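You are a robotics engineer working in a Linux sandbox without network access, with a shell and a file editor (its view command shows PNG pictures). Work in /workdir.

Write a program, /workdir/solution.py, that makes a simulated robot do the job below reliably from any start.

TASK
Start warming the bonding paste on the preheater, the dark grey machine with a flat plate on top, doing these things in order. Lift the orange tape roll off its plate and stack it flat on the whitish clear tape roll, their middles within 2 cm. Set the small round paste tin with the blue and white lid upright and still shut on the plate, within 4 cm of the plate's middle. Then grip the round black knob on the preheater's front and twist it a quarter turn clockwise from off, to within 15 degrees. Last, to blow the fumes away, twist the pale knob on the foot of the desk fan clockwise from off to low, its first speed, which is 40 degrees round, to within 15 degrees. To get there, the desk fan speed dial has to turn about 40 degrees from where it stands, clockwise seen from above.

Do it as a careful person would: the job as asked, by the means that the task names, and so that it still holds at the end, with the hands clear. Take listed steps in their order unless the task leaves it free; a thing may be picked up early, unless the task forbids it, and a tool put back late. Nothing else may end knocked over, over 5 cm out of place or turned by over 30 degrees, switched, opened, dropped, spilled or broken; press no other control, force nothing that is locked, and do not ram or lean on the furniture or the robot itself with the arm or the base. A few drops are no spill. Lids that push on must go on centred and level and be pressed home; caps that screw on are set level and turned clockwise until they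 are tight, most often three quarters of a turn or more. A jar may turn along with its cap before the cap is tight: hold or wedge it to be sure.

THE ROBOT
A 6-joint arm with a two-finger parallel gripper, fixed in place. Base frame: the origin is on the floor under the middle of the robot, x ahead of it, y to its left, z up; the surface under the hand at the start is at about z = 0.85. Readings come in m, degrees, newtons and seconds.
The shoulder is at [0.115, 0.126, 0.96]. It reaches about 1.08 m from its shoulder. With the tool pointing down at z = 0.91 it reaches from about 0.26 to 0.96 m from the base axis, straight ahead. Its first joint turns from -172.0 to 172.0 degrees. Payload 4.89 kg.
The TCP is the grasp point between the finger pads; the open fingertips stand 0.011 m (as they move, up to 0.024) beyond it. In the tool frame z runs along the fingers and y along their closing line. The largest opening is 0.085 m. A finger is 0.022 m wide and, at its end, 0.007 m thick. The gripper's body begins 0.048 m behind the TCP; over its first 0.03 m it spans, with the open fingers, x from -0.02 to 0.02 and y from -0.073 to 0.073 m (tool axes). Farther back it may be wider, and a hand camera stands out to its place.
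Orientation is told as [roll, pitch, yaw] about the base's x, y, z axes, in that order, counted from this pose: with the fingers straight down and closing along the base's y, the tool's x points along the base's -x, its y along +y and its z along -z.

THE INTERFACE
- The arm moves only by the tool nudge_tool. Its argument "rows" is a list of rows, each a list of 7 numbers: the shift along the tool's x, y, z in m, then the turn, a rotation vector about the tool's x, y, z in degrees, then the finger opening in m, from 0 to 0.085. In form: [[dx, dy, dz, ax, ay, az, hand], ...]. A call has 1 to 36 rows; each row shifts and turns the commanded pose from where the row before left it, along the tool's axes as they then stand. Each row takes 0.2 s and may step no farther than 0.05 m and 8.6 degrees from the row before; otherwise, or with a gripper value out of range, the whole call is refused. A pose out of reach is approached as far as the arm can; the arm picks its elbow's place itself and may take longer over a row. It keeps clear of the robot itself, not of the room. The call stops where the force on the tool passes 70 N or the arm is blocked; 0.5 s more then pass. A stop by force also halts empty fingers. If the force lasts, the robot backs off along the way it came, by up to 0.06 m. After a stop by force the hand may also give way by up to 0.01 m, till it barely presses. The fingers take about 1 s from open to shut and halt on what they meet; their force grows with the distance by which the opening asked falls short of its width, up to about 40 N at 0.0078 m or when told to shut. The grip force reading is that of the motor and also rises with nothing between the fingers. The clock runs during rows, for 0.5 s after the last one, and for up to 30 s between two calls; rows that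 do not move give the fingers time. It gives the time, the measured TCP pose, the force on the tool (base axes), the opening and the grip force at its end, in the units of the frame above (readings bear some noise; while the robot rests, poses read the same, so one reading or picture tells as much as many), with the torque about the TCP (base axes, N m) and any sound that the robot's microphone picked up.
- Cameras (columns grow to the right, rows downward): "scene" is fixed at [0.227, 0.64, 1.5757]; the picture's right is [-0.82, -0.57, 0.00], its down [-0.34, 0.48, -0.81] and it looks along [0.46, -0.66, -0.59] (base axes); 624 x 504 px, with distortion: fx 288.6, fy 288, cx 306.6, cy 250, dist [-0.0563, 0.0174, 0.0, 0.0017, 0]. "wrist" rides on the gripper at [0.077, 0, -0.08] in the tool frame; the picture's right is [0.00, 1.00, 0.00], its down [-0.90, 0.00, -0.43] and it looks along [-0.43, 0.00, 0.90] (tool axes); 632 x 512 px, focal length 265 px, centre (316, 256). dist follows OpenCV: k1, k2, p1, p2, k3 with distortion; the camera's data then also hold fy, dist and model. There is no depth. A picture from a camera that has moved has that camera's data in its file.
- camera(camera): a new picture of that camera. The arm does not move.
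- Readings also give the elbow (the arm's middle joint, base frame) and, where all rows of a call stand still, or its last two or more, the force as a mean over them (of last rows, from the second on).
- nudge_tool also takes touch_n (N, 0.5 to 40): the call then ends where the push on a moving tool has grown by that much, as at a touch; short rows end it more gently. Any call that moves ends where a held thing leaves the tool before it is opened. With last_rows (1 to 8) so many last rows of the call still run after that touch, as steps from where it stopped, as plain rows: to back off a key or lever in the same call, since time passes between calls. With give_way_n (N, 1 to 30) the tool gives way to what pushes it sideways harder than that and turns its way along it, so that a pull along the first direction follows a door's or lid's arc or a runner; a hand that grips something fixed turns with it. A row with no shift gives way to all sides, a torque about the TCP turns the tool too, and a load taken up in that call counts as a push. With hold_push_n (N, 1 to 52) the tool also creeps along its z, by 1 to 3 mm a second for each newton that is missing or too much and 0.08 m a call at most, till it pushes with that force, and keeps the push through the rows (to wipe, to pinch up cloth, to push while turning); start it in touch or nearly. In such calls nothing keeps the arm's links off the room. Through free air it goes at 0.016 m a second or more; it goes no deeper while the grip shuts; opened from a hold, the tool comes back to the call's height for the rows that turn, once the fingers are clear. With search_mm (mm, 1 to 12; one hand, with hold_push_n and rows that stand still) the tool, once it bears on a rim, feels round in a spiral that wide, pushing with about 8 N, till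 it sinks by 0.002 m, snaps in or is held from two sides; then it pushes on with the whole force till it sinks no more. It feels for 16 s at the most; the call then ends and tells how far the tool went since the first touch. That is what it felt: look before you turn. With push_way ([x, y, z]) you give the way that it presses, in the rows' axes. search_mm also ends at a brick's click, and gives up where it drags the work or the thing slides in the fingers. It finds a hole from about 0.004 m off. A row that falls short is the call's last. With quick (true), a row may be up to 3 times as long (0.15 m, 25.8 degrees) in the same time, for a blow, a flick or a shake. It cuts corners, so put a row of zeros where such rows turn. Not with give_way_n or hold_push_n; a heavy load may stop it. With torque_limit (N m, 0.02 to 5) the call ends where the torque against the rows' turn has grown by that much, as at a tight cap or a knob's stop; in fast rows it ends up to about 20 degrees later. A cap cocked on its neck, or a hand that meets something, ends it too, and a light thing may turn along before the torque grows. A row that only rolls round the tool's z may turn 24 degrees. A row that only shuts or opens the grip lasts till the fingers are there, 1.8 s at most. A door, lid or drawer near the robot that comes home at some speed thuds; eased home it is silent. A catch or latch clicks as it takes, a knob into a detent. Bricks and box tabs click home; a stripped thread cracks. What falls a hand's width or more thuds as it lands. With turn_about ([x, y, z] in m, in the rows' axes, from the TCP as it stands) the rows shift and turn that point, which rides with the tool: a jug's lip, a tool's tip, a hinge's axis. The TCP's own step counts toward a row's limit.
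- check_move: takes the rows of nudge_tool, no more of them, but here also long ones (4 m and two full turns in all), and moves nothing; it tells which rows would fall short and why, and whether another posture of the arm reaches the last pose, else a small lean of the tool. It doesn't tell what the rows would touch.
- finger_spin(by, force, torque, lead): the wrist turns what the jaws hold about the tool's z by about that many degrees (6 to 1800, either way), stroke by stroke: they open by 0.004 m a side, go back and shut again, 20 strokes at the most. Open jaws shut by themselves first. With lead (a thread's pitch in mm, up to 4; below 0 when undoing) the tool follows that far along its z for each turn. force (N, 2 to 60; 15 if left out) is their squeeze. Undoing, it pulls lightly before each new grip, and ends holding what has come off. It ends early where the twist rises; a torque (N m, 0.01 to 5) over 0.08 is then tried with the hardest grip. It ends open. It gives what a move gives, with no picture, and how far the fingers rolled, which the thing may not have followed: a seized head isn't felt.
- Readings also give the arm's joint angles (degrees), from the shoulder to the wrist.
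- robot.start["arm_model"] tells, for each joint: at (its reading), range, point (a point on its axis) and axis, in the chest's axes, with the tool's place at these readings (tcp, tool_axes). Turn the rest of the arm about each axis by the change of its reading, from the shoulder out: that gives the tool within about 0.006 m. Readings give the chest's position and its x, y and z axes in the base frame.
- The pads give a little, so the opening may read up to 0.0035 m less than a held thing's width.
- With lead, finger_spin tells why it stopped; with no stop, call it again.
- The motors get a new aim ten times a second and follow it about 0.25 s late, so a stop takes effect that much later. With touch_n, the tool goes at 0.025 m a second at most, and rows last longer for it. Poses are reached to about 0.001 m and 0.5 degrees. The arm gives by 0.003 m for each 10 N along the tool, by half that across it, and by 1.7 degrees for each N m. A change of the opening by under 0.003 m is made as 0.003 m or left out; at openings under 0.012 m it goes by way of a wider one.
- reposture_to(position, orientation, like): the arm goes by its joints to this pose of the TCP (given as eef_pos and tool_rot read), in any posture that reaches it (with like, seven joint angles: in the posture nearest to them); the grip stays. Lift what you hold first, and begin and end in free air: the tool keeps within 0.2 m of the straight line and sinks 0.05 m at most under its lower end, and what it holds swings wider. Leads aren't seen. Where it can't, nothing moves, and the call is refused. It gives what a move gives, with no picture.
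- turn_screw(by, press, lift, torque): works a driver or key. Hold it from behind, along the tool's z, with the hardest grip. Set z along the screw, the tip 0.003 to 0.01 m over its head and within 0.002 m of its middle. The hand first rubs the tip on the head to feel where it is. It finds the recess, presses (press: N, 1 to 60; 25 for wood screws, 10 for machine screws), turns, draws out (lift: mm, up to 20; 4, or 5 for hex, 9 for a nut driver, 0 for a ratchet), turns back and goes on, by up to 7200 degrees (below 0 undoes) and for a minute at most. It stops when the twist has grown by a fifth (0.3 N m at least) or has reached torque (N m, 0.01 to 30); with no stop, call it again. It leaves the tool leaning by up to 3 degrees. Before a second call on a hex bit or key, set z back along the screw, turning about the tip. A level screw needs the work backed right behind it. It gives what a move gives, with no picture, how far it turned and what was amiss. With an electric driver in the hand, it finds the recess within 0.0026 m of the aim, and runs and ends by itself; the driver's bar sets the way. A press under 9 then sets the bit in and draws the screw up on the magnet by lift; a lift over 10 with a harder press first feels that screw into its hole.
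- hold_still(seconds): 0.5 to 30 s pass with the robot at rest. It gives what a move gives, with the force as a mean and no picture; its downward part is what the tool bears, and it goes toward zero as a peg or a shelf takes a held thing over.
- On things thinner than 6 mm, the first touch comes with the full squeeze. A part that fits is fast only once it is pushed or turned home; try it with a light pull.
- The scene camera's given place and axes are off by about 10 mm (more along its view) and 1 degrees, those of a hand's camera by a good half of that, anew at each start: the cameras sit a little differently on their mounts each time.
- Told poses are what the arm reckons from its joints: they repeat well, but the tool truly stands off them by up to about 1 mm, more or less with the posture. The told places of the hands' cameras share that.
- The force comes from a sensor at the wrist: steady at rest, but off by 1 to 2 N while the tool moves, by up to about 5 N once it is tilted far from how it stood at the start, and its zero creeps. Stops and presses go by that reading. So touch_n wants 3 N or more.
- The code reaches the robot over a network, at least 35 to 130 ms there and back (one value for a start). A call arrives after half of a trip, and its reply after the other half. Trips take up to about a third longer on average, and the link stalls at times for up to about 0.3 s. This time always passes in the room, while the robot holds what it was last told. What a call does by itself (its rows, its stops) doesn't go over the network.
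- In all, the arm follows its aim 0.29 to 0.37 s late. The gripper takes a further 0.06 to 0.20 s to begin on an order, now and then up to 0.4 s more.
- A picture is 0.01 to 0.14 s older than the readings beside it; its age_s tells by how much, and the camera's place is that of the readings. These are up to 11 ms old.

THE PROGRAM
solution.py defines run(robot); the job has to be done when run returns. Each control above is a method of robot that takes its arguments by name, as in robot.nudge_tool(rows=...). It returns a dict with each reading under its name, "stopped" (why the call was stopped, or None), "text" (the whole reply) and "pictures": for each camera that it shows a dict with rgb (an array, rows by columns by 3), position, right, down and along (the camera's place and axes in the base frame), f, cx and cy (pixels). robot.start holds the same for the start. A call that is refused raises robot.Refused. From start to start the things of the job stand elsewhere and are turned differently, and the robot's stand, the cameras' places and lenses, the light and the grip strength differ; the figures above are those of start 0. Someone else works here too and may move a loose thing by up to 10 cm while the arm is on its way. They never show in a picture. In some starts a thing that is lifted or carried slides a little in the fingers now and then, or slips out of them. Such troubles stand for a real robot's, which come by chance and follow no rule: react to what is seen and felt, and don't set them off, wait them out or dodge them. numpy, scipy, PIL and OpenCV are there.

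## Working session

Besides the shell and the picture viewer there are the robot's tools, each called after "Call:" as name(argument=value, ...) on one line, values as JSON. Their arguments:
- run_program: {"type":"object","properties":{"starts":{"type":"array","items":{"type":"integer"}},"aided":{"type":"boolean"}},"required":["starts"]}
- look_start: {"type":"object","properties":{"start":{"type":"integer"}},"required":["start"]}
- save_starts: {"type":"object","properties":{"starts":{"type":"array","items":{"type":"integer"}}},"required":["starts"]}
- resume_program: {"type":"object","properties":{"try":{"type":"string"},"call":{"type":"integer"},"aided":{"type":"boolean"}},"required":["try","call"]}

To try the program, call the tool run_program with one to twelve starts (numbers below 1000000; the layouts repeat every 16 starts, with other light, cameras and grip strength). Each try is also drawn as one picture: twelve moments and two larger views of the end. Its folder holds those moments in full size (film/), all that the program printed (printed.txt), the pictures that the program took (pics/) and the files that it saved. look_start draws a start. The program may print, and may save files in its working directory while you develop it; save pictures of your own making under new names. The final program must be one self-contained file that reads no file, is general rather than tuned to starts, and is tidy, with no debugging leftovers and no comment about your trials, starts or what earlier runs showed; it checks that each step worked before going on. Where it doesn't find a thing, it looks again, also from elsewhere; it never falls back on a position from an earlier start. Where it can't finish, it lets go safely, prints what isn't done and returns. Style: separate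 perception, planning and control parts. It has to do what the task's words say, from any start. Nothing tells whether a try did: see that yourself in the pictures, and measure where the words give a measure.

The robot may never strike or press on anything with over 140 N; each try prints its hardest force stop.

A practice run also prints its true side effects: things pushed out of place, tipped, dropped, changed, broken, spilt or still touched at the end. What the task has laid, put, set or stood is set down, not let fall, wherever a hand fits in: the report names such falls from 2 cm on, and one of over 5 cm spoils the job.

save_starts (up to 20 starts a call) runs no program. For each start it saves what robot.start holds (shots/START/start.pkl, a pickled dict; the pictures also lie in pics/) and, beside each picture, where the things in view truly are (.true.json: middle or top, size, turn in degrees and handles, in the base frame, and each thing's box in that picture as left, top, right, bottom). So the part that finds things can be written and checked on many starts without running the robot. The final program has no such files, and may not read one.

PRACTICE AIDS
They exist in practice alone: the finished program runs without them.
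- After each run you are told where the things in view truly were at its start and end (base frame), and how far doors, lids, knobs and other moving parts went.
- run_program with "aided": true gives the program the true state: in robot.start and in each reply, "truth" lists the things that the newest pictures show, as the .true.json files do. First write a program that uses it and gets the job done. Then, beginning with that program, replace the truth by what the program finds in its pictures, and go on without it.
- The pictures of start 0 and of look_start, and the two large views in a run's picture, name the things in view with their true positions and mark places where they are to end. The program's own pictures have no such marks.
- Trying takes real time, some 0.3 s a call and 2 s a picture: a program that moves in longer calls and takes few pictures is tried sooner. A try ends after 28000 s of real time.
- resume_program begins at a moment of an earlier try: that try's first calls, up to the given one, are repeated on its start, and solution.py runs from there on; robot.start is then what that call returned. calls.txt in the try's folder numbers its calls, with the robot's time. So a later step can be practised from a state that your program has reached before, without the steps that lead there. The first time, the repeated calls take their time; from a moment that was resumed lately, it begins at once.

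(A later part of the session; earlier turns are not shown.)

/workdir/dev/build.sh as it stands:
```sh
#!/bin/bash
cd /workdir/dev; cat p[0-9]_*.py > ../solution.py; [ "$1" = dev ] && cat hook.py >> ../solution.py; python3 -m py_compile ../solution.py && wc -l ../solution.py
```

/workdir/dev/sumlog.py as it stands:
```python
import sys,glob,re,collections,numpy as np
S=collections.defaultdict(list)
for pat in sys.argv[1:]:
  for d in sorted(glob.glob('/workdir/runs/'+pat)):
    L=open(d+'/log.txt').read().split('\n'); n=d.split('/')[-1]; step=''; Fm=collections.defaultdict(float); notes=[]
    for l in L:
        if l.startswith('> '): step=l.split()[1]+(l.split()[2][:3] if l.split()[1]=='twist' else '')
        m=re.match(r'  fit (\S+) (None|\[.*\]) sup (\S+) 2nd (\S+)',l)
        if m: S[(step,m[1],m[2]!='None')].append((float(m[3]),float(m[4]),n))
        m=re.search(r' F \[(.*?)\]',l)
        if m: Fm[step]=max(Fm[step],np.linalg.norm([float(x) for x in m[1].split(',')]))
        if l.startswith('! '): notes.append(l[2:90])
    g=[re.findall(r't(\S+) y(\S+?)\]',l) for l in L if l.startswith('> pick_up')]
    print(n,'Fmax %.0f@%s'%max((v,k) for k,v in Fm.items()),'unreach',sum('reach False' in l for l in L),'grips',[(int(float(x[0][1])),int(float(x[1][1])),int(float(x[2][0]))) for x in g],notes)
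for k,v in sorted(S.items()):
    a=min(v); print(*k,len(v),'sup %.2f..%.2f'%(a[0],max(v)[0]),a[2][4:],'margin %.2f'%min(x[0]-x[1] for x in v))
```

Call:
run_program(starts=[304,305,306,307,308,309,310,311,312,313,314,315])

```text
start 304: the program ran to its end; ended at 188 s after 140 calls; force stops 0; side effects: none; picture: runs/010_start304/film.png
truly, at the start (base frame, m): heat tape roll middle [0.909, 0.047, 0.933], turned 168.0 degrees; clear tape roll middle [0.615, 0.102, 0.856], turned 87.0 degrees; bonding paste tin middle [0.657, -0.06, 0.858], turned -90.0 degrees; preheater plate top [0.88, 0.055, 0.928], turned -90.0 degrees; preheater dial middle [0.761, 0.0, 0.884], turned to 0.0 degrees (shut 0.0, open 270.0); desk fan speed dial middle [0.861, -0.257, 0.897], turned to 0.0 degrees (shut 0.0, open 120.0); paste tin lid middle [0.657, -0.06, 0.865], turned -90.0 degrees
truly, at the end (base frame, m): heat tape roll middle [0.615, 0.102, 0.867], turned 172.0 degrees; clear tape roll middle [0.615, 0.102, 0.856], turned 87.0 degrees; bonding paste tin middle [0.876, 0.055, 0.936], turned -91.0 degrees; preheater plate top [0.88, 0.055, 0.928], turned -90.0 degrees; preheater dial middle [0.761, 0.0, 0.884], turned to 91.1 degrees (shut 0.0, open 270.0); desk fan speed dial middle [0.861, -0.257, 0.897], turned to 46.2 degrees (shut 0.0, open 120.0); paste tin lid middle [0.876, 0.055, 0.943], turned -91.0 degrees; rubber stamp middle [0.59, -0.2, 0.889], turned -80.0 degrees; preheater middle [0.877, 0.055, 0.889], turned -90.0 degrees
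truly, parts that move: preheater dial turns from 0 (shut) to 270 (open) degrees: 0 at the start, 0 to 91.1 on the way, 91.1 at the end; desk fan speed dial turns from 0 (shut) to 120 (open) degrees: 0 at the start, 0 to 46.2 on the way, 46.2 at the end; desk fan vanes turns from 0 (shut) to 180 (open) degrees: -0 at the start, -0 to 46419.1 on the way, 46419.1 at the end; test button slides from 0 (shut) to 3 (open) mm: -0 at the start, -0 to -0 on the way, -0 at the end
The job is done.

start 305: the program ran to its end; ended at 193 s after 142 calls; force stops 0; side effects: none; picture: runs/010_start305/film.png
truly, at the start (base frame, m): heat tape roll middle [0.857, 0.19, 0.933], turned 165.0 degrees; clear tape roll middle [0.679, 0.173, 0.856], turned -76.0 degrees; bonding paste tin middle [0.657, -0.01, 0.858], turned -90.0 degrees; preheater plate top [0.88, 0.105, 0.928], turned -90.0 degrees; preheater dial middle [0.761, 0.05, 0.884], turned to 0.0 degrees (shut 0.0, open 270.0); desk fan speed dial middle [0.861, -0.207, 0.897], turned to 0.0 degrees (shut 0.0, open 120.0); rubber stamp middle [0.59, -0.15, 0.889], turned -80.0 degrees; ink pad middle [0.62, -0.29, 0.858], turned -90.0 degrees; desk fan vanes middle [0.887, -0.219, 1.115], turned to -0.0 degrees (shut 0.0, open 180.0); paste tin lid middle [0.657, -0.01, 0.865], turned -90.0 degrees
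truly, at the end (base frame, m): heat tape roll middle [0.679, 0.173, 0.867], turned 165.0 degrees; clear tape roll middle [0.679, 0.173, 0.856], turned -76.0 degrees; bonding paste tin middle [0.878, 0.104, 0.936], turned -90.0 degrees; preheater plate top [0.88, 0.105, 0.928], turned -90.0 degrees; preheater dial middle [0.761, 0.05, 0.884], turned to 90.4 degrees (shut 0.0, open 270.0); desk fan speed dial middle [0.861, -0.207, 0.897], turned to 45.8 degrees (shut 0.0, open 120.0); rubber stamp middle [0.59, -0.15, 0.889], turned -80.0 degrees; paste tin lid middle [0.878, 0.104, 0.943], turned -90.0 degrees; desk fan vanes middle [0.887, -0.219, 1.115], turned to 69501.6 degrees (shut 0.0, open 180.0); preheater middle [0.877, 0.105, 0.889], turned -90.0 degrees
truly, parts that move: preheater dial turns from 0 (shut) to 270 (open) degrees: 0 at the start, 0 to 90.4 on the way, 90.4 at the end; desk fan speed dial turns from 0 (shut) to 120 (open) degrees: 0 at the start, 0 to 45.8 on the way, 45.8 at the end; desk fan vanes turns from 0 (shut) to 180 (open) degrees: -0 at the start, -0 to 69501.6 on the way, 69501.6 at the end; test button slides from 0 (shut) to 3 (open) mm: -0 at the start, -0 to -0 on the way, -0 at the end; tester lid turns from 0 (shut) to 100 (open) degrees: 100 at the start, 100 to 100 on the way, 100 at the end
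The job is done.

start 306: the program ran to its end; ended at 187 s after 140 calls; force stops 0; side effects: none; picture: runs/010_start306/film.png
truly, at the start (base frame, m): heat tape roll middle [0.856, 0.189, 0.933], turned 143.0 degrees; clear tape roll middle [0.618, 0.268, 0.856], turned 113.0 degrees; preheater plate top [0.88, 0.105, 0.928], turned -90.0 degrees; preheater dial middle [0.761, 0.05, 0.884], turned to 0.0 degrees (shut 0.0, open 270.0); desk fan speed dial middle [0.861, -0.208, 0.897], turned to 0.0 degrees (shut 0.0, open 120.0); rubber stamp middle [0.59, -0.15, 0.889], turned -80.0 degrees; paste tin lid middle [0.657, -0.01, 0.865], turned -90.0 degrees
truly, at the end (base frame, m): heat tape roll middle [0.617, 0.267, 0.867], turned 142.0 degrees; clear tape roll middle [0.618, 0.268, 0.856], turned 113.0 degrees; bonding paste tin middle [0.876, 0.103, 0.936], turned -90.0 degrees; preheater plate top [0.88, 0.105, 0.928], turned -90.0 degrees; preheater dial middle [0.761, 0.05, 0.884], turned to 89.9 degrees (shut 0.0, open 270.0); desk fan speed dial middle [0.861, -0.208, 0.897], turned to 46.2 degrees (shut 0.0, open 120.0); rubber stamp middle [0.59, -0.15, 0.889], turned -80.0 degrees; paste tin lid middle [0.876, 0.103, 0.943], turned -90.0 degrees; desk fan vanes middle [0.887, -0.22, 1.115], turned to 67582.8 degrees (shut 0.0, open 180.0); preheater middle [0.877, 0.105, 0.889], turned -90.0 degrees
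truly, parts that move: preheater dial turns from 0 (shut) to 270 (open) degrees: 0 at the start, 0 to 89.9 on the way, 89.9 at the end; desk fan speed dial turns from 0 (shut) to 120 (open) degrees: 0 at the start, 0 to 46.2 on the way, 46.2 at the end; desk fan vanes turns from 0 (shut) to 180 (open) degrees: -0 at the start, -0 to 67582.8 on the way, 67582.8 at the end; test button slides from 0 (shut) to 3 (open) mm: -0 at the start, -0 to -0 on the way, -0 at the end; tester lid turns from 0 (shut) to 100 (open) degrees: 100 at the start, 100 to 100 on the way, 100 at the end
The job is done.

start 307: the program ran to its end; ended at 193 s after 143 calls; force stops 0; side effects: none; picture: runs/010_start307/film.png
truly, at the start (base frame, m): heat tape roll middle [0.933, 0.127, 0.933], turned -110.0 degrees; clear tape roll middle [0.668, 0.242, 0.856], turned -25.0 degrees; bonding paste tin middle [0.657, 0.04, 0.858], turned -90.0 degrees; preheater plate top [0.88, 0.155, 0.928], turned -90.0 degrees; preheater dial middle [0.761, 0.1, 0.884], turned to 0.0 degrees (shut 0.0, open 270.0); desk fan speed dial middle [0.861, -0.157, 0.897], turned to 0.0 degrees (shut 0.0, open 120.0); paste tin lid middle [0.657, 0.04, 0.865], turned -90.0 degrees; rubber stamp middle [0.59, -0.1, 0.889], turned -80.0 degrees
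truly, at the end (base frame, m): heat tape roll middle [0.667, 0.241, 0.867], turned -91.0 degrees; clear tape roll middle [0.668, 0.242, 0.856], turned -24.0 degrees; bonding paste tin middle [0.874, 0.153, 0.936], turned -91.0 degrees; preheater plate top [0.88, 0.155, 0.928], turned -90.0 degrees; preheater dial middle [0.761, 0.1, 0.884], turned to 90.0 degrees (shut 0.0, open 270.0); desk fan speed dial middle [0.861, -0.157, 0.897], turned to 45.6 degrees (shut 0.0, open 120.0); rubber stamp middle [0.59, -0.1, 0.889], turned -80.0 degrees; desk fan vanes middle [0.887, -0.169, 1.115], turned to 68163.5 degrees (shut 0.0, open 180.0); paste tin lid middle [0.874, 0.153, 0.943], turned -91.0 degrees
truly, parts that move: preheater dial turns from 0 (shut) to 270 (open) degrees: 0 at the start, 0 to 90 on the way, 90 at the end; desk fan speed dial turns from 0 (shut) to 120 (open) degrees: 0 at the start, 0 to 46 on the way, 45.6 at the end; desk fan vanes turns from 0 (shut) to 180 (open) degrees: -0 at the start, -0 to 68163.5 on the way, 68163.5 at the end; test button slides from 0 (shut) to 3 (open) mm: -0 at the start, -0 to -0 on the way, -0 at the end
The job is done.

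start 308: the program ran to its end; ended at 191 s after 142 calls; force stops 0; side effects: none; picture: runs/010_start308/film.png
truly, at the start (base frame, m): heat tape roll middle [0.833, 0.163, 0.933], turned -136.0 degrees; clear tape roll middle [0.586, 0.259, 0.856], turned 104.0 degrees; bonding paste tin middle [0.657, 0.04, 0.858], turned -90.0 degrees; preheater plate top [0.88, 0.155, 0.928], turned -90.0 degrees; preheater dial middle [0.761, 0.1, 0.884], turned to 0.0 degrees (shut 0.0, open 270.0); desk fan speed dial middle [0.861, -0.158, 0.897], turned to 0.0 degrees (shut 0.0, open 120.0); passed tray middle [0.6, 0.63, 0.864], turned -90.0 degrees; SB-3227 source board middle [0.632, 0.63, 0.855], turned -91.0 degrees
truly, at the end (base frame, m): heat tape roll middle [0.586, 0.259, 0.867], turned -132.0 degrees; clear tape roll middle [0.586, 0.259, 0.856], turned 104.0 degrees; bonding paste tin middle [0.879, 0.154, 0.936], turned -90.0 degrees; preheater plate top [0.88, 0.155, 0.928], turned -90.0 degrees; preheater dial middle [0.761, 0.1, 0.884], turned to 90.1 degrees (shut 0.0, open 270.0); desk fan speed dial middle [0.861, -0.158, 0.897], turned to 46.2 degrees (shut 0.0, open 120.0); rubber stamp middle [0.59, -0.1, 0.889], turned -80.0 degrees; desk fan vanes middle [0.887, -0.17, 1.115], turned to 66926.4 degrees (shut 0.0, open 180.0); paste tin lid middle [0.879, 0.154, 0.943], turned -90.0 degrees
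truly, parts that move: preheater dial turns from 0 (shut) to 270 (open) degrees: 0 at the start, 0 to 90.1 on the way, 90.1 at the end; desk fan speed dial turns from 0 (shut) to 120 (open) degrees: 0 at the start, 0 to 46.2 on the way, 46.2 at the end; desk fan vanes turns from 0 (shut) to 180 (open) degrees: -0 at the start, -0 to 66926.4 on the way, 66926.4 at the end; test button slides from 0 (shut) to 3 (open) mm: -0 at the start, -0 to -0 on the way, -0 at the end; tester lid turns from 0 (shut) to 100 (open) degrees: 100 at the start, 100 to 100 on the way, 100 at the end
The job is done.

start 309: the program ran to its end; ended at 184 s after 140 calls; force stops 0; side effects: none; picture: runs/010_start309/film.png
truly, at the start (base frame, m): heat tape roll middle [0.851, 0.15, 0.933], turned 103.0 degrees; clear tape roll middle [0.569, 0.15, 0.856], turned -82.0 degrees; bonding paste tin middle [0.657, -0.06, 0.858], turned -90.0 degrees; preheater plate top [0.88, 0.055, 0.928], turned -90.0 degrees; preheater dial middle [0.761, 0.0, 0.884], turned to 0.0 degrees (shut 0.0, open 270.0); desk fan speed dial middle [0.861, -0.257, 0.897], turned to 0.0 degrees (shut 0.0, open 120.0)
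truly, at the end (base frame, m): heat tape roll middle [0.568, 0.151, 0.867], turned 101.0 degrees; clear tape roll middle [0.569, 0.15, 0.856], turned -82.0 degrees; bonding paste tin middle [0.875, 0.056, 0.936], turned -90.0 degrees; preheater plate top [0.88, 0.055, 0.928], turned -90.0 degrees; preheater dial middle [0.761, 0.0, 0.884], turned to 90.1 degrees (shut 0.0, open 270.0); desk fan speed dial middle [0.861, -0.257, 0.897], turned to 46.9 degrees (shut 0.0, open 120.0); paste tin lid middle [0.875, 0.056, 0.943], turned -90.0 degrees; rubber stamp middle [0.59, -0.2, 0.889], turned -80.0 degrees; preheater middle [0.877, 0.055, 0.889], turned -90.0 degrees
truly, parts that move: preheater dial turns from 0 (shut) to 270 (open) degrees: 0 at the start, 0 to 90.1 on the way, 90.1 at the end; desk fan speed dial turns from 0 (shut) to 120 (open) degrees: 0 at the start, 0 to 46.9 on the way, 46.9 at the end; desk fan vanes turns from 0 (shut) to 180 (open) degrees: -0 at the start, -0 to 41821 on the way, 41821 at the end; test button slides from 0 (shut) to 3 (open) mm: -0 at the start, -0 to -0 on the way, -0 at the end; tester lid turns from 0 (shut) to 100 (open) degrees: 100 at the start, 100 to 100 on the way, 100 at the end
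The job is done.

start 310: the program ran to its end; ended at 195 s after 140 calls; force stops 0; side effects: none; picture: runs/010_start310/film.png
truly, at the start (base frame, m): heat tape roll middle [0.895, -0.017, 0.933], turned 75.0 degrees; clear tape roll middle [0.667, 0.09, 0.856], turned 5.0 degrees; bonding paste tin middle [0.707, -0.06, 0.858], turned -90.0 degrees; preheater plate top [0.93, 0.055, 0.928], turned -90.0 degrees; preheater dial middle [0.811, 0.0, 0.884], turned to 0.0 degrees (shut 0.0, open 270.0); desk fan speed dial middle [0.911, -0.258, 0.897], turned to 0.0 degrees (shut 0.0, open 120.0)
truly, at the end (base frame, m): heat tape roll middle [0.666, 0.091, 0.867], turned 72.0 degrees; clear tape roll middle [0.667, 0.09, 0.856], turned 5.0 degrees; bonding paste tin middle [0.923, 0.055, 0.936], turned -90.0 degrees; preheater plate top [0.93, 0.055, 0.928], turned -90.0 degrees; preheater dial middle [0.811, 0.0, 0.884], turned to 89.7 degrees (shut 0.0, open 270.0); desk fan speed dial middle [0.911, -0.258, 0.897], turned to 46.0 degrees (shut 0.0, open 120.0); rubber stamp middle [0.64, -0.2, 0.889], turned -80.0 degrees; paste tin lid middle [0.923, 0.055, 0.943], turned -90.0 degrees
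truly, parts that move: preheater dial turns from 0 (shut) to 270 (open) degrees: 0 at the start, 0 to 89.7 on the way, 89.7 at the end; desk fan speed dial turns from 0 (shut) to 120 (open) degrees: 0 at the start, 0 to 46.1 on the way, 46 at the end; desk fan vanes turns from 0 (shut) to 180 (open) degrees: -0 at the start, -0 to 44549.6 on the way, 44549.6 at the end; test button slides from 0 (shut) to 3 (open) mm: -0 at the start, -0 to -0 on the way, -0 at the end
The job is done.

start 311: the program ran to its end; ended at 181 s after 140 calls; force stops 0; side effects: none; picture: runs/010_start311/film.png
truly, at the start (base frame, m): heat tape roll middle [0.833, 0.089, 0.933], turned 179.0 degrees; clear tape roll middle [0.678, 0.325, 0.856], turned -85.0 degrees; bonding paste tin middle [0.657, 0.04, 0.858], turned -90.0 degrees; preheater plate top [0.88, 0.155, 0.928], turned -90.0 degrees; preheater dial middle [0.761, 0.1, 0.884], turned to 0.0 degrees (shut 0.0, open 270.0); desk fan speed dial middle [0.861, -0.157, 0.897], turned to 0.0 degrees (shut 0.0, open 120.0); paste tin lid middle [0.657, 0.04, 0.865], turned -90.0 degrees; rubber stamp middle [0.59, -0.1, 0.889], turned -80.0 degrees
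truly, at the end (base frame, m): heat tape roll middle [0.677, 0.325, 0.867], turned -176.0 degrees; clear tape roll middle [0.678, 0.325, 0.856], turned -85.0 degrees; bonding paste tin middle [0.881, 0.153, 0.936], turned -90.0 degrees; preheater plate top [0.88, 0.155, 0.928], turned -90.0 degrees; preheater dial middle [0.761, 0.1, 0.884], turned to 89.3 degrees (shut 0.0, open 270.0); desk fan speed dial middle [0.861, -0.157, 0.897], turned to 45.8 degrees (shut 0.0, open 120.0); rubber stamp middle [0.59, -0.1, 0.889], turned -80.0 degrees; desk fan vanes middle [0.887, -0.169, 1.115], turned to 64679.2 degrees (shut 0.0, open 180.0); paste tin lid middle [0.881, 0.153, 0.943], turned -90.0 degrees
truly, parts that move: preheater dial turns from 0 (shut) to 270 (open) degrees: 0 at the start, 0 to 89.3 on the way, 89.3 at the end; desk fan speed dial turns from 0 (shut) to 120 (open) degrees: 0 at the start, 0 to 45.8 on the way, 45.8 at the end; desk fan vanes turns from 0 (shut) to 180 (open) degrees: -0 at the start, -0 to 64679.2 on the way, 64679.2 at the end; test button slides from 0 (shut) to 3 (open) mm: -0 at the start, -0 to -0 on the way, -0 at the end; tester lid turns from 0 (shut) to 100 (open) degrees: 100 at the start, 100 to 100 on the way, 100 at the end
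The job is done.

start 312: the program ran to its end; ended at 189 s after 140 calls; force stops 0; side effects: none; picture: runs/010_start312/film.png
truly, at the start (base frame, m): heat tape roll middle [0.881, 0.016, 0.933], turned 63.0 degrees; clear tape roll middle [0.597, 0.198, 0.856], turned -50.0 degrees; bonding paste tin middle [0.657, -0.01, 0.858], turned -90.0 degrees; preheater plate top [0.88, 0.105, 0.928], turned -90.0 degrees; preheater dial middle [0.761, 0.05, 0.884], turned to 0.0 degrees (shut 0.0, open 270.0); desk fan speed dial middle [0.861, -0.208, 0.897], turned to 0.0 degrees (shut 0.0, open 120.0); ink pad middle [0.62, -0.29, 0.858], turned -90.0 degrees; rubber stamp middle [0.59, -0.15, 0.889], turned -80.0 degrees; desk fan vanes middle [0.887, -0.22, 1.115], turned to -0.0 degrees (shut 0.0, open 180.0)
truly, at the end (base frame, m): heat tape roll middle [0.596, 0.198, 0.867], turned 64.0 degrees; clear tape roll middle [0.597, 0.198, 0.856], turned -50.0 degrees; bonding paste tin middle [0.877, 0.103, 0.936], turned -90.0 degrees; preheater plate top [0.88, 0.105, 0.928], turned -90.0 degrees; preheater dial middle [0.761, 0.05, 0.884], turned to 90.0 degrees (shut 0.0, open 270.0); desk fan speed dial middle [0.861, -0.208, 0.897], turned to 46.8 degrees (shut 0.0, open 120.0); rubber stamp middle [0.59, -0.15, 0.889], turned -80.0 degrees; paste tin lid middle [0.877, 0.103, 0.943], turned -90.0 degrees; desk fan vanes middle [0.887, -0.22, 1.115], turned to 66471.9 degrees (shut 0.0, open 180.0); preheater middle [0.877, 0.105, 0.889], turned -90.0 degrees
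truly, parts that move: preheater dial turns from 0 (shut) to 270 (open) degrees: 0 at the start, 0 to 90 on the way, 90 at the end; desk fan speed dial turns from 0 (shut) to 120 (open) degrees: 0 at the start, 0 to 46.8 on the way, 46.8 at the end; desk fan vanes turns from 0 (shut) to 180 (open) degrees: -0 at the start, -0 to 66471.9 on the way, 66471.9 at the end; test button slides from 0 (shut) to 3 (open) mm: -0 at the start, -0 to -0 on the way, -0 at the end
The job is done.

start 313: the program ran to its end; ended at 199 s after 140 calls; force stops 0; side effects: none; picture: runs/010_start313/film.png
truly, at the start (base frame, m): heat tape roll middle [0.873, 0.182, 0.933], turned -78.0 degrees; clear tape roll middle [0.583, 0.135, 0.856], turned -167.0 degrees; bonding paste tin middle [0.657, -0.06, 0.858], turned -90.0 degrees; preheater plate top [0.88, 0.055, 0.928], turned -90.0 degrees; preheater dial middle [0.761, 0.0, 0.884], turned to 0.0 degrees (shut 0.0, open 270.0); desk fan speed dial middle [0.861, -0.258, 0.897], turned to 0.0 degrees (shut 0.0, open 120.0)
truly, at the end (base frame, m): heat tape roll middle [0.583, 0.134, 0.867], turned -79.0 degrees; clear tape roll middle [0.583, 0.135, 0.856], turned -167.0 degrees; bonding paste tin middle [0.882, 0.053, 0.936], turned -91.0 degrees; preheater plate top [0.88, 0.055, 0.928], turned -90.0 degrees; preheater dial middle [0.761, 0.0, 0.884], turned to 90.3 degrees (shut 0.0, open 270.0); desk fan speed dial middle [0.861, -0.258, 0.897], turned to 46.5 degrees (shut 0.0, open 120.0); rubber stamp middle [0.59, -0.2, 0.889], turned -80.0 degrees; paste tin lid middle [0.882, 0.053, 0.943], turned -91.0 degrees; preheater middle [0.877, 0.055, 0.889], turned -90.0 degrees
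truly, parts that move: preheater dial turns from 0 (shut) to 270 (open) degrees: 0 at the start, 0 to 90.3 on the way, 90.3 at the end; desk fan speed dial turns from 0 (shut) to 120 (open) degrees: 0 at the start, 0 to 46.5 on the way, 46.5 at the end; desk fan vanes turns from 0 (shut) to 180 (open) degrees: -0 at the start, -0 to 45762.3 on the way, 45762.3 at the end; test button slides from 0 (shut) to 3 (open) mm: -0 at the start, -0 to -0 on the way, -0 at the end; tester lid turns from 0 (shut) to 100 (open) degrees: 100 at the start, 100 to 100 on the way, 100 at the end
The job is done.

start 314: the program ran to its end; ended at 219 s after 162 calls; force stops 0; side effects: none; picture: runs/010_start314/film.png
truly, at the start (base frame, m): heat tape roll middle [0.881, 0.262, 0.933], turned -73.0 degrees; clear tape roll middle [0.624, 0.268, 0.856], turned -167.0 degrees; bonding paste tin middle [0.657, -0.01, 0.858], turned -90.0 degrees; preheater plate top [0.88, 0.105, 0.928], turned -90.0 degrees; preheater dial middle [0.761, 0.05, 0.884], turned to 0.0 degrees (shut 0.0, open 270.0); desk fan speed dial middle [0.861, -0.207, 0.897], turned to 0.0 degrees (shut 0.0, open 120.0); rubber stamp middle [0.59, -0.15, 0.889], turned -80.0 degrees; ink pad middle [0.62, -0.29, 0.858], turned -90.0 degrees
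truly, at the end (base frame, m): heat tape roll middle [0.623, 0.268, 0.867], turned -90.0 degrees; clear tape roll middle [0.624, 0.268, 0.856], turned -167.0 degrees; bonding paste tin middle [0.876, 0.103, 0.936], turned -89.0 degrees; preheater plate top [0.88, 0.105, 0.928], turned -90.0 degrees; preheater dial middle [0.761, 0.05, 0.884], turned to 90.1 degrees (shut 0.0, open 270.0); desk fan speed dial middle [0.861, -0.207, 0.897], turned to 46.0 degrees (shut 0.0, open 120.0); rubber stamp middle [0.59, -0.15, 0.889], turned -80.0 degrees; paste tin lid middle [0.876, 0.103, 0.943], turned -89.0 degrees; desk fan vanes middle [0.887, -0.219, 1.115], turned to 70738.7 degrees (shut 0.0, open 180.0); preheater middle [0.877, 0.105, 0.889], turned -90.0 degrees
truly, parts that move: preheater dial turns from 0 (shut) to 270 (open) degrees: 0 at the start, 0 to 90.1 on the way, 90.1 at the end; desk fan speed dial turns from 0 (shut) to 120 (open) degrees: 0 at the start, 0 to 46 on the way, 46 at the end; desk fan vanes turns from 0 (shut) to 180 (open) degrees: -0 at the start, -0 to 70738.7 on the way, 70738.7 at the end; test button slides from 0 (shut) to 3 (open) mm: -0 at the start, -0 to -0 on the way, -0 at the end; tester lid turns from 0 (shut) to 100 (open) degrees: 100 at the start, 100 to 100 on the way, 100 at the end
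Looking again: stopped in row 11: the held thing left the tool; the commanded pose is now the measured one
The job is done.

start 315: the program ran to its end; ended at 205 s after 142 calls; force stops 0; side effects: none; picture: runs/010_start315/film.png
truly, at the start (base frame, m): heat tape roll middle [0.866, -0.033, 0.933], turned 49.0 degrees; clear tape roll middle [0.558, 0.199, 0.856], turned -171.0 degrees; bonding paste tin middle [0.657, -0.06, 0.858], turned -90.0 degrees; preheater plate top [0.88, 0.055, 0.928], turned -90.0 degrees; preheater dial middle [0.761, 0.0, 0.884], turned to 0.0 degrees (shut 0.0, open 270.0); desk fan speed dial middle [0.861, -0.257, 0.897], turned to 0.0 degrees (shut 0.0, open 120.0); paste tin lid middle [0.657, -0.06, 0.865], turned -90.0 degrees
truly, at the end (base frame, m): heat tape roll middle [0.558, 0.199, 0.867], turned 49.0 degrees; clear tape roll middle [0.558, 0.199, 0.856], turned -171.0 degrees; bonding paste tin middle [0.879, 0.052, 0.936], turned -90.0 degrees; preheater plate top [0.88, 0.055, 0.928], turned -90.0 degrees; preheater dial middle [0.761, 0.0, 0.884], turned to 90.2 degrees (shut 0.0, open 270.0); desk fan speed dial middle [0.861, -0.257, 0.897], turned to 46.9 degrees (shut 0.0, open 120.0); paste tin lid middle [0.879, 0.052, 0.943], turned -90.0 degrees; rubber stamp middle [0.59, -0.2, 0.889], turned -80.0 degrees; preheater middle [0.876, 0.055, 0.889], turned -90.0 degrees
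truly, parts that move: preheater dial turns from 0 (shut) to 270 (open) degrees: 0 at the start, 0 to 90.2 on the way, 90.2 at the end; desk fan speed dial turns from 0 (shut) to 120 (open) degrees: 0 at the start, 0 to 46.9 on the way, 46.9 at the end; desk fan vanes turns from 0 (shut) to 180 (open) degrees: -0 at the start, -0 to 46393.8 on the way, 46393.8 at the end; test button slides from 0 (shut) to 3 (open) mm: -0 at the start, -0 to -0 on the way, -0 at the end
The job is done.
```

```bash
cd /workdir/dev && python3 sumlog.py '010_*'; grep -B4 -A22 "held thing left" ../runs/010_start314/log.txt | grep -v set_fingers | cut -c1-170 | head -30; ./build.sh dev; cat inject.py >> ../solution.py
```

```text
010_start304 Fmax 5@twistfan unreach 0 grips [(0, 0, 180), (0, 0, 180)] []
010_start305 Fmax 4@twistfan unreach 0 grips [(0, 0, 180), (0, 0, 180)] []
010_start306 Fmax 7@twistpre unreach 0 grips [(0, 0, 180), (0, 0, 180)] []
010_start307 Fmax 8@twistpre unreach 3 grips [(-15, 0, 180), (0, 0, 180)] []
010_start308 Fmax 5@twistfan unreach 0 grips [(0, 0, 180), (0, 0, 180)] []
010_start309 Fmax 4@twistfan unreach 0 grips [(0, 0, 180), (0, 0, 180)] []
010_start310 Fmax 6@twistpre unreach 0 grips [(0, 0, 180), (0, 0, 180)] []
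010_start311 Fmax 5@twistpre unreach 0 grips [(0, 0, 180), (0, 0, 180)] []
010_start312 Fmax 7@twistpre unreach 0 grips [(0, 0, 180), (0, 0, 180)] []
010_start313 Fmax 5@twistpre unreach 0 grips [(0, 0, 180), (0, 0, 180)] []
010_start314 Fmax 7@twistfan unreach 1 grips [(0, 0, 180), (0, 0, 180), (0, 0, 180)] [' line_up stopped in row 11: the held thing left the tool; the commanded pose is now the ', ' stack_rolls stopped in row 11: the held thing left the tool; the commanded pose is now ']
010_start315 Fmax 3@twistpre unreach 0 grips [(0, 0, 180), (0, 0, 180)] []
line_up find_at_hand:orange_outline True 12 sup 0.39..0.67 start314 margin 0.24
line_up find_at_hand:tin_outline True 12 sup 0.74..0.83 start309 margin 0.55
line_up find_clear_roll False 2 sup 0.17..0.42 start314 margin 0.17
line_up find_clear_roll True 21 sup 0.45..0.84 start308 margin 0.09
pick_up find_at_hand:orange_outline True 13 sup 0.58..0.83 start306 margin 0.49
pick_up find_at_hand:tin_outline True 12 sup 0.88..0.95 start304 margin 0.70
place_tin find_lying:tin_outline True 48 sup 0.66..0.98 start310 margin 0.55
stack_rolls find_clear_roll False 24 sup 0.00..0.39 start304 margin 0.00
stack_rolls find_clear_roll True 25 sup 0.73..1.00 start306 margin 0.50
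stack_rolls find_lying:orange_outline True 50 sup 0.60..0.93 start306 margin 0.22
survey find_dial True 24 sup 0.63..0.94 start313 margin 0.33
survey find_fan_foot True 12 sup 0.47..0.81 start313 margin 0.15
survey find_mount True 12 sup 0.92..0.99 start306 margin 0.49
survey find_preheater True 12 sup 0.67..0.90 start314 margin 0.08
survey_knob find_knob True 24 sup 0.80..1.00 start308 margin 0.32
turn_on_fan find_dial True 48 sup 0.64..0.94 start313 margin 0.34
turn_on_heat read_knob True 24 sup 0.85..1.00 start308 margin 0.85
    48.6000 feel [0.8803, 0.22, 0.9552] [0.1, 0.2, 0.1] F [0.4, 0.2, -0.1] T [-0.03, 0.06, -0.01] o 0.0295 0.0000 0.0000
    51.2000 follow [0.8804, 0.2202, 0.9699] [0.0, 0.2, 0.1] F [0.5, 0.1, -1.2] T [0.0, 0.11, -0.03] o 0.0101 28.0000 
> line_up [0.8798 0.2618 0.9280 t0.0 y0.0] [0.6230 0.2669 0.8620 t0.0 y0.0] [0.0000 -0.0420 0.0270 t180.0 y180.0]
    54.1000 follow [0.6247, 0.2258, 0.9699] [0.1, 0.0, 0.1] F [0.4, 0.3, -0.3] T [-0.01, 0.09, 0.0] o 0.0000 23.1000 stopped in row 11: the held thing left the tool; the 
!  line_up stopped in row 11: the held thing left the tool; the commanded pose is now the measured one
!  stack_rolls stopped in row 11: the held thing left the tool; the commanded pose is now the measured one
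> free_hand
> let_go 0.0200
    56.6000 follow [0.6245, 0.2257, 1.0046] [0.1, 0.1, 0.1] F [0.3, 0.2, -0.9] T [-0.03, 0.05, 0.0] o 0.0200 0.2000 
> stack_rolls
    56.6000 follow [0.6245, 0.2257, 1.0046] [0.1, 0.1, 0.1] F [0.3, 0.2, -0.9] T [-0.03, 0.05, 0.0] o 0.0200 0.2000 
    58.4000 follow [0.5845, 0.2837, 0.9619] [0.0, -12.6, -22.0] F [-0.7, 0.0, 0.7] T [0.04, -0.08, 0.01] o 0.0851 0.1000 
  pic 12
    60.5000 follow [0.5843, 0.2837, 0.9629] [-0.1, -12.6, -21.9] F [-0.3, 0.3, 0.3] T [0.01, -0.03, -0.01] o 0.0851 0.0000 
    62.8000 follow [0.5843, 0.2519, 0.9622] [0.1, -12.4, 21.7] F [-0.8, -0.1, -0.2] T [0.03, -0.1, 0.0] o 0.0851 0.1000 
  pic 13
  fit find_lying:orange_outline [0.6750 0.2479 0.8555 t9.5 y0.3] sup 0.77 2nd 0.00
    65.2000 follow [0.5844, 0.2519, 0.963] [0.1, -12.4, 21.7] F [-0.9, 0.1, -0.1] T [0.01, -0.14, -0.02] o 0.0851 0.1000 
    67.4000 follow [0.6352, 0.2639, 0.9671] [-0.1, -12.4, -22.0] F [-0.8, 0.8, 0.3] T [-0.13, -0.09, -0.03] o 0.0851 0.1000 
  pic 14
    68.3000 follow [0.6353, 0.2638, 0.9672] [-0.1, -12.4, -22.0] F [-0.8, 0.9, 0.1] T [-0.13, -0.09, -0.03] o 0.0851 0.1000 
    70.6000 follow [0.6352, 0.2319, 0.9674] [-0.1, -12.6, 22.1] F [-0.8, 0.6, -0.2] T [-0.07, -0.08, -0.01] o 0.0851 0.0000 
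  pic 15
1191 ../solution.py
```

Call:
run_program(starts=[400,401,402,403,404,405,406,407])

```text
start 400: the program ran to its end; ended at 243 s after 192 calls; force stops 0; side effects: none; picture: runs/011_start400/film.png
truly, at the start (base frame, m): heat tape roll middle [0.909, 0.047, 0.933], turned 168.0 degrees; clear tape roll middle [0.615, 0.102, 0.856], turned 87.0 degrees; bonding paste tin middle [0.657, -0.06, 0.858], turned -90.0 degrees; preheater plate top [0.88, 0.055, 0.928], turned -90.0 degrees; preheater dial middle [0.761, 0.0, 0.884], turned to 0.0 degrees (shut 0.0, open 270.0); desk fan speed dial middle [0.861, -0.258, 0.897], turned to 0.0 degrees (shut 0.0, open 120.0)
truly, at the end (base frame, m): heat tape roll middle [0.615, 0.102, 0.867], turned 169.0 degrees; clear tape roll middle [0.615, 0.102, 0.856], turned 87.0 degrees; bonding paste tin middle [0.879, 0.053, 0.936], turned -36.0 degrees; preheater plate top [0.88, 0.055, 0.928], turned -90.0 degrees; preheater dial middle [0.761, 0.0, 0.884], turned to 0.1 degrees (shut 0.0, open 270.0); desk fan speed dial middle [0.861, -0.258, 0.897], turned to 0.0 degrees (shut 0.0, open 120.0); paste tin lid middle [0.879, 0.053, 0.943], turned -36.0 degrees; rubber stamp middle [0.59, -0.2, 0.889], turned -80.0 degrees; preheater middle [0.877, 0.055, 0.889], turned -90.0 degrees
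truly, parts that move: preheater dial turns from 0 (shut) to 270 (open) degrees: 0 at the start, 0 to 0.1 on the way, 0.1 at the end; desk fan speed dial turns from 0 (shut) to 120 (open) degrees: 0 at the start, 0 to 0 on the way, 0 at the end; desk fan vanes turns from 0 (shut) to 180 (open) degrees: -0 at the start, -0 to -0 on the way, -0 at the end; test button slides from 0 (shut) to 3 (open) mm: -0 at the start, -0 to -0 on the way, -0 at the end; tester lid turns from 0 (shut) to 100 (open) degrees: 100 at the start, 100 to 100 on the way, 100 at the end
Looking again: the orange tape roll no longer shows where it was
DROP orange -0.071
Looking again: injected
DROP paste  -0.026
Looking again: injected
[True, True, True, True]

start 401: the program ran to its end; ended at 210 s after 161 calls; force stops 0; side effects: none; picture: runs/011_start401/film.png
truly, at the start (base frame, m): heat tape roll middle [0.857, 0.19, 0.933], turned 165.0 degrees; clear tape roll middle [0.679, 0.173, 0.856], turned -76.0 degrees; bonding paste tin middle [0.657, -0.01, 0.858], turned -90.0 degrees; preheater plate top [0.88, 0.105, 0.928], turned -90.0 degrees; preheater dial middle [0.761, 0.05, 0.884], turned to 0.0 degrees (shut 0.0, open 270.0); desk fan speed dial middle [0.861, -0.208, 0.897], turned to 0.0 degrees (shut 0.0, open 120.0); rubber stamp middle [0.59, -0.15, 0.889], turned -80.0 degrees; ink pad middle [0.62, -0.29, 0.858], turned -90.0 degrees
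truly, at the end (base frame, m): heat tape roll middle [0.68, 0.172, 0.867], turned 102.0 degrees; clear tape roll middle [0.679, 0.173, 0.856], turned -76.0 degrees; bonding paste tin middle [0.881, 0.105, 0.936], turned -125.0 degrees; preheater plate top [0.88, 0.105, 0.928], turned -90.0 degrees; preheater dial middle [0.761, 0.05, 0.884], turned to 0.0 degrees (shut 0.0, open 270.0); desk fan speed dial middle [0.861, -0.208, 0.897], turned to 0.0 degrees (shut 0.0, open 120.0); rubber stamp middle [0.59, -0.15, 0.889], turned -80.0 degrees; paste tin lid middle [0.881, 0.105, 0.943], turned -125.0 degrees; desk fan vanes middle [0.887, -0.22, 1.115], turned to -0.0 degrees (shut 0.0, open 180.0); preheater middle [0.877, 0.105, 0.889], turned -90.0 degrees
truly, parts that move: preheater dial turns from 0 (shut) to 270 (open) degrees: 0 at the start, 0 to 0 on the way, 0 at the end; desk fan speed dial turns from 0 (shut) to 120 (open) degrees: 0 at the start, 0 to 0 on the way, 0 at the end; desk fan vanes turns from 0 (shut) to 180 (open) degrees: -0 at the start, -0 to -0 on the way, -0 at the end; test button slides from 0 (shut) to 3 (open) mm: -0 at the start, -0 to -0 on the way, -0 at the end; tester lid turns from 0 (shut) to 100 (open) degrees: 100 at the start, 100 to 100 on the way, 100 at the end
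DROP orange -0.001
Looking again: injected
DROP paste  -0.047
Looking again: injected
[True, True, True, True]

start 402: the program ran to its end; ended at 192 s after 160 calls; force stops 0; side effects: none; picture: runs/011_start402/film.png
truly, at the start (base frame, m): heat tape roll middle [0.856, 0.189, 0.933], turned 143.0 degrees; clear tape roll middle [0.618, 0.268, 0.856], turned 113.0 degrees; bonding paste tin middle [0.657, -0.01, 0.858], turned -90.0 degrees; preheater plate top [0.88, 0.105, 0.928], turned -90.0 degrees; preheater dial middle [0.761, 0.05, 0.884], turned to 0.0 degrees (shut 0.0, open 270.0); desk fan speed dial middle [0.861, -0.207, 0.897], turned to 0.0 degrees (shut 0.0, open 120.0); ink pad middle [0.62, -0.29, 0.858], turned -90.0 degrees; rubber stamp middle [0.59, -0.15, 0.889], turned -80.0 degrees
truly, at the end (base frame, m): heat tape roll middle [0.619, 0.268, 0.867], turned 146.0 degrees; clear tape roll middle [0.618, 0.268, 0.856], turned 113.0 degrees; bonding paste tin middle [0.88, 0.103, 0.936], turned -90.0 degrees; preheater plate top [0.88, 0.105, 0.928], turned -90.0 degrees; preheater dial middle [0.761, 0.05, 0.884], turned to 0.0 degrees (shut 0.0, open 270.0); desk fan speed dial middle [0.861, -0.207, 0.897], turned to 0.0 degrees (shut 0.0, open 120.0); rubber stamp middle [0.59, -0.15, 0.889], turned -80.0 degrees; paste tin lid middle [0.88, 0.103, 0.943], turned -90.0 degrees; desk fan vanes middle [0.887, -0.219, 1.115], turned to -0.0 degrees (shut 0.0, open 180.0); preheater middle [0.877, 0.105, 0.889], turned -90.0 degrees
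truly, parts that move: preheater dial turns from 0 (shut) to 270 (open) degrees: 0 at the start, 0 to 0 on the way, 0 at the end; desk fan speed dial turns from 0 (shut) to 120 (open) degrees: 0 at the start, 0 to 0 on the way, 0 at the end; desk fan vanes turns from 0 (shut) to 180 (open) degrees: -0 at the start, -0 to -0 on the way, -0 at the end; test button slides from 0 (shut) to 3 (open) mm: -0 at the start, -0 to -0 on the way, -0 at the end; tester lid turns from 0 (shut) to 100 (open) degrees: 100 at the start, 100 to 100 on the way, 100 at the end
DROP orange 0.012
Looking again: injected
Looking again: the orange tape roll no longer shows where it was
DROP paste  -0.06
Looking again: injected
[True, True, True, True]

start 403: the program ran to its end; ended at 231 s after 166 calls; force stops 0; side effects: none; picture: runs/011_start403/film.png
truly, at the start (base frame, m): heat tape roll middle [0.933, 0.127, 0.933], turned -110.0 degrees; clear tape roll middle [0.668, 0.242, 0.856], turned -25.0 degrees; bonding paste tin middle [0.657, 0.04, 0.858], turned -90.0 degrees; preheater plate top [0.88, 0.155, 0.928], turned -90.0 degrees; preheater dial middle [0.761, 0.1, 0.884], turned to 0.0 degrees (shut 0.0, open 270.0); desk fan speed dial middle [0.861, -0.157, 0.897], turned to 0.0 degrees (shut 0.0, open 120.0); rubber stamp middle [0.59, -0.1, 0.889], turned -80.0 degrees; paste tin lid middle [0.657, 0.04, 0.865], turned -90.0 degrees
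truly, at the end (base frame, m): heat tape roll middle [0.669, 0.242, 0.867], turned -74.0 degrees; clear tape roll middle [0.668, 0.242, 0.856], turned -25.0 degrees; bonding paste tin middle [0.878, 0.155, 0.936], turned -47.0 degrees; preheater plate top [0.88, 0.155, 0.928], turned -90.0 degrees; preheater dial middle [0.761, 0.1, 0.884], turned to 0.0 degrees (shut 0.0, open 270.0); desk fan speed dial middle [0.861, -0.157, 0.897], turned to 0.0 degrees (shut 0.0, open 120.0); rubber stamp middle [0.59, -0.1, 0.889], turned -80.0 degrees; desk fan vanes middle [0.887, -0.169, 1.115], turned to -0.0 degrees (shut 0.0, open 180.0); paste tin lid middle [0.878, 0.155, 0.943], turned -47.0 degrees
truly, parts that move: preheater dial turns from 0 (shut) to 270 (open) degrees: 0 at the start, 0 to 0 on the way, 0 at the end; desk fan speed dial turns from 0 (shut) to 120 (open) degrees: 0 at the start, 0 to 0 on the way, 0 at the end; desk fan vanes turns from 0 (shut) to 180 (open) degrees: -0 at the start, -0 to -0 on the way, -0 at the end; test button slides from 0 (shut) to 3 (open) mm: -0 at the start, -0 to -0 on the way, -0 at the end
DROP orange -0.005
Looking again: injected
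DROP paste  -0.031
Looking again: injected
[True, True, True, True]

start 404: the program ran to its end; ended at 179 s after 136 calls; force stops 0; side effects: none; picture: runs/011_start404/film.png
truly, at the start (base frame, m): heat tape roll middle [0.833, 0.163, 0.933], turned -136.0 degrees; clear tape roll middle [0.586, 0.259, 0.856], turned 104.0 degrees; preheater plate top [0.88, 0.155, 0.928], turned -90.0 degrees; preheater dial middle [0.761, 0.1, 0.884], turned to 0.0 degrees (shut 0.0, open 270.0); desk fan speed dial middle [0.861, -0.158, 0.897], turned to 0.0 degrees (shut 0.0, open 120.0); paste tin lid middle [0.657, 0.04, 0.865], turned -90.0 degrees; rubber stamp middle [0.59, -0.1, 0.889], turned -80.0 degrees
truly, at the end (base frame, m): heat tape roll middle [0.586, 0.258, 0.867], turned -139.0 degrees; clear tape roll middle [0.586, 0.259, 0.856], turned 104.0 degrees; bonding paste tin middle [0.877, 0.154, 0.936], turned -90.0 degrees; preheater plate top [0.88, 0.155, 0.928], turned -90.0 degrees; preheater dial middle [0.761, 0.1, 0.884], turned to 0.0 degrees (shut 0.0, open 270.0); desk fan speed dial middle [0.861, -0.158, 0.897], turned to 0.0 degrees (shut 0.0, open 120.0); rubber stamp middle [0.59, -0.1, 0.889], turned -80.0 degrees; desk fan vanes middle [0.887, -0.17, 1.115], turned to -0.0 degrees (shut 0.0, open 180.0); paste tin lid middle [0.877, 0.154, 0.943], turned -90.0 degrees
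truly, parts that move: preheater dial turns from 0 (shut) to 270 (open) degrees: 0 at the start, 0 to 0 on the way, 0 at the end; desk fan speed dial turns from 0 (shut) to 120 (open) degrees: 0 at the start, 0 to 0 on the way, 0 at the end; desk fan vanes turns from 0 (shut) to 180 (open) degrees: -0 at the start, -0 to -0 on the way, -0 at the end; test button slides from 0 (shut) to 3 (open) mm: -0 at the start, -0 to -0 on the way, -0 at the end; tester lid turns from 0 (shut) to 100 (open) degrees: 100 at the start, 100 to 100 on the way, 100 at the end
DROP orange -0.013
Looking again: injected
DROP paste  -0.053
Looking again: injected
[True, True, True, True]

start 405: the program ran to its end; ended at 226 s after 163 calls; force stops 0; side effects: none; picture: runs/011_start405/film.png
truly, at the start (base frame, m): heat tape roll middle [0.851, 0.15, 0.933], turned 103.0 degrees; clear tape roll middle [0.569, 0.15, 0.856], turned -82.0 degrees; bonding paste tin middle [0.657, -0.06, 0.858], turned -90.0 degrees; preheater plate top [0.88, 0.055, 0.928], turned -90.0 degrees; preheater dial middle [0.761, 0.0, 0.884], turned to 0.0 degrees (shut 0.0, open 270.0); desk fan speed dial middle [0.861, -0.257, 0.897], turned to 0.0 degrees (shut 0.0, open 120.0)
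truly, at the end (base frame, m): heat tape roll middle [0.569, 0.149, 0.867], turned 105.0 degrees; clear tape roll middle [0.569, 0.15, 0.856], turned -82.0 degrees; bonding paste tin middle [0.881, 0.054, 0.936], turned -87.0 degrees; preheater plate top [0.88, 0.055, 0.928], turned -90.0 degrees; preheater dial middle [0.761, 0.0, 0.884], turned to 0.0 degrees (shut 0.0, open 270.0); desk fan speed dial middle [0.861, -0.257, 0.897], turned to 0.0 degrees (shut 0.0, open 120.0); rubber stamp middle [0.59, -0.2, 0.889], turned -80.0 degrees; paste tin lid middle [0.881, 0.054, 0.943], turned -87.0 degrees; preheater middle [0.877, 0.055, 0.889], turned -90.0 degrees
truly, parts that move: preheater dial turns from 0 (shut) to 270 (open) degrees: 0 at the start, 0 to 0 on the way, 0 at the end; desk fan speed dial turns from 0 (shut) to 120 (open) degrees: 0 at the start, 0 to 0 on the way, 0 at the end; desk fan vanes turns from 0 (shut) to 180 (open) degrees: -0 at the start, -0 to -0 on the way, -0 at the end; test button slides from 0 (shut) to 3 (open) mm: -0 at the start, -0 to -0 on the way, -0 at the end; tester lid turns from 0 (shut) to 100 (open) degrees: 100 at the start, 100 to 100 on the way, 100 at the end
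Looking again: stopped in row 1: the held thing left the tool; the commanded pose is now the measured one
DROP paste  -0.047
Looking again: injected
[True, True, True, True]

start 406: the program ran to its end; ended at 184 s after 142 calls; force stops 0; side effects: none; picture: runs/011_start406/film.png
truly, at the start (base frame, m): heat tape roll middle [0.895, -0.017, 0.933], turned 75.0 degrees; clear tape roll middle [0.667, 0.09, 0.856], turned 5.0 degrees; bonding paste tin middle [0.707, -0.06, 0.858], turned -90.0 degrees; preheater plate top [0.93, 0.055, 0.928], turned -90.0 degrees; preheater dial middle [0.811, 0.0, 0.884], turned to 0.0 degrees (shut 0.0, open 270.0); desk fan speed dial middle [0.911, -0.258, 0.897], turned to 0.0 degrees (shut 0.0, open 120.0); rubber stamp middle [0.64, -0.2, 0.889], turned -80.0 degrees; paste tin lid middle [0.707, -0.06, 0.865], turned -90.0 degrees
truly, at the end (base frame, m): heat tape roll middle [0.668, 0.088, 0.867], turned 83.0 degrees; clear tape roll middle [0.667, 0.09, 0.856], turned 5.0 degrees; bonding paste tin middle [0.926, 0.055, 0.936], turned -91.0 degrees; preheater plate top [0.93, 0.055, 0.928], turned -90.0 degrees; preheater dial middle [0.811, 0.0, 0.884], turned to 0.0 degrees (shut 0.0, open 270.0); desk fan speed dial middle [0.911, -0.258, 0.897], turned to 0.0 degrees (shut 0.0, open 120.0); rubber stamp middle [0.64, -0.2, 0.889], turned -80.0 degrees; paste tin lid middle [0.926, 0.055, 0.943], turned -91.0 degrees
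truly, parts that move: preheater dial turns from 0 (shut) to 270 (open) degrees: 0 at the start, 0 to 0 on the way, 0 at the end; desk fan speed dial turns from 0 (shut) to 120 (open) degrees: 0 at the start, 0 to 0 on the way, 0 at the end; desk fan vanes turns from 0 (shut) to 180 (open) degrees: -0 at the start, -0 to -0 on the way, -0 at the end; test button slides from 0 (shut) to 3 (open) mm: -0 at the start, -0 to -0 on the way, -0 at the end
DROP orange -0.019
Looking again: injected
DROP paste  -0.062
Looking again: injected
[True, True, True, True]

start 407: the program ran to its end; ended at 223 s after 168 calls; force stops 0; side effects: none; picture: runs/011_start407/film.png
truly, at the start (base frame, m): heat tape roll middle [0.833, 0.089, 0.933], turned 179.0 degrees; clear tape roll middle [0.678, 0.325, 0.856], turned -85.0 degrees; bonding paste tin middle [0.657, 0.04, 0.858], turned -90.0 degrees; preheater plate top [0.88, 0.155, 0.928], turned -90.0 degrees; preheater dial middle [0.761, 0.1, 0.884], turned to 0.0 degrees (shut 0.0, open 270.0); desk fan speed dial middle [0.861, -0.158, 0.897], turned to 0.0 degrees (shut 0.0, open 120.0)
truly, at the end (base frame, m): heat tape roll middle [0.679, 0.323, 0.867], turned -169.0 degrees; clear tape roll middle [0.678, 0.325, 0.856], turned -85.0 degrees; bonding paste tin middle [0.878, 0.154, 0.936], turned -19.0 degrees; preheater plate top [0.88, 0.155, 0.928], turned -90.0 degrees; preheater dial middle [0.761, 0.1, 0.884], turned to 0.0 degrees (shut 0.0, open 270.0); desk fan speed dial middle [0.861, -0.158, 0.897], turned to 0.0 degrees (shut 0.0, open 120.0); rubber stamp middle [0.59, -0.1, 0.889], turned -80.0 degrees; desk fan vanes middle [0.887, -0.17, 1.115], turned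 to -0.0 degrees (shut 0.0, open 180.0); paste tin lid middle [0.878, 0.154, 0.943], turned -19.0 degrees
truly, parts that move: preheater dial turns from 0 (shut) to 270 (open) degrees: 0 at the start, 0 to 0 on the way, 0 at the end; desk fan speed dial turns from 0 (shut) to 120 (open) degrees: 0 at the start, 0 to 0 on the way, 0 at the end; desk fan vanes turns from 0 (shut) to 180 (open) degrees: -0 at the start, -0 to -0 on the way, -0 at the end; test button slides from 0 (shut) to 3 (open) mm: -0 at the start, -0 to -0 on the way, -0 at the end; tester lid turns from 0 (shut) to 100 (open) degrees: 100 at the start, 100 to 100 on the way, 100 at the end
DROP orange -0.029
Looking again: injected
DROP paste  -0.004
Looking again: injected
[True, True, True, True]
```

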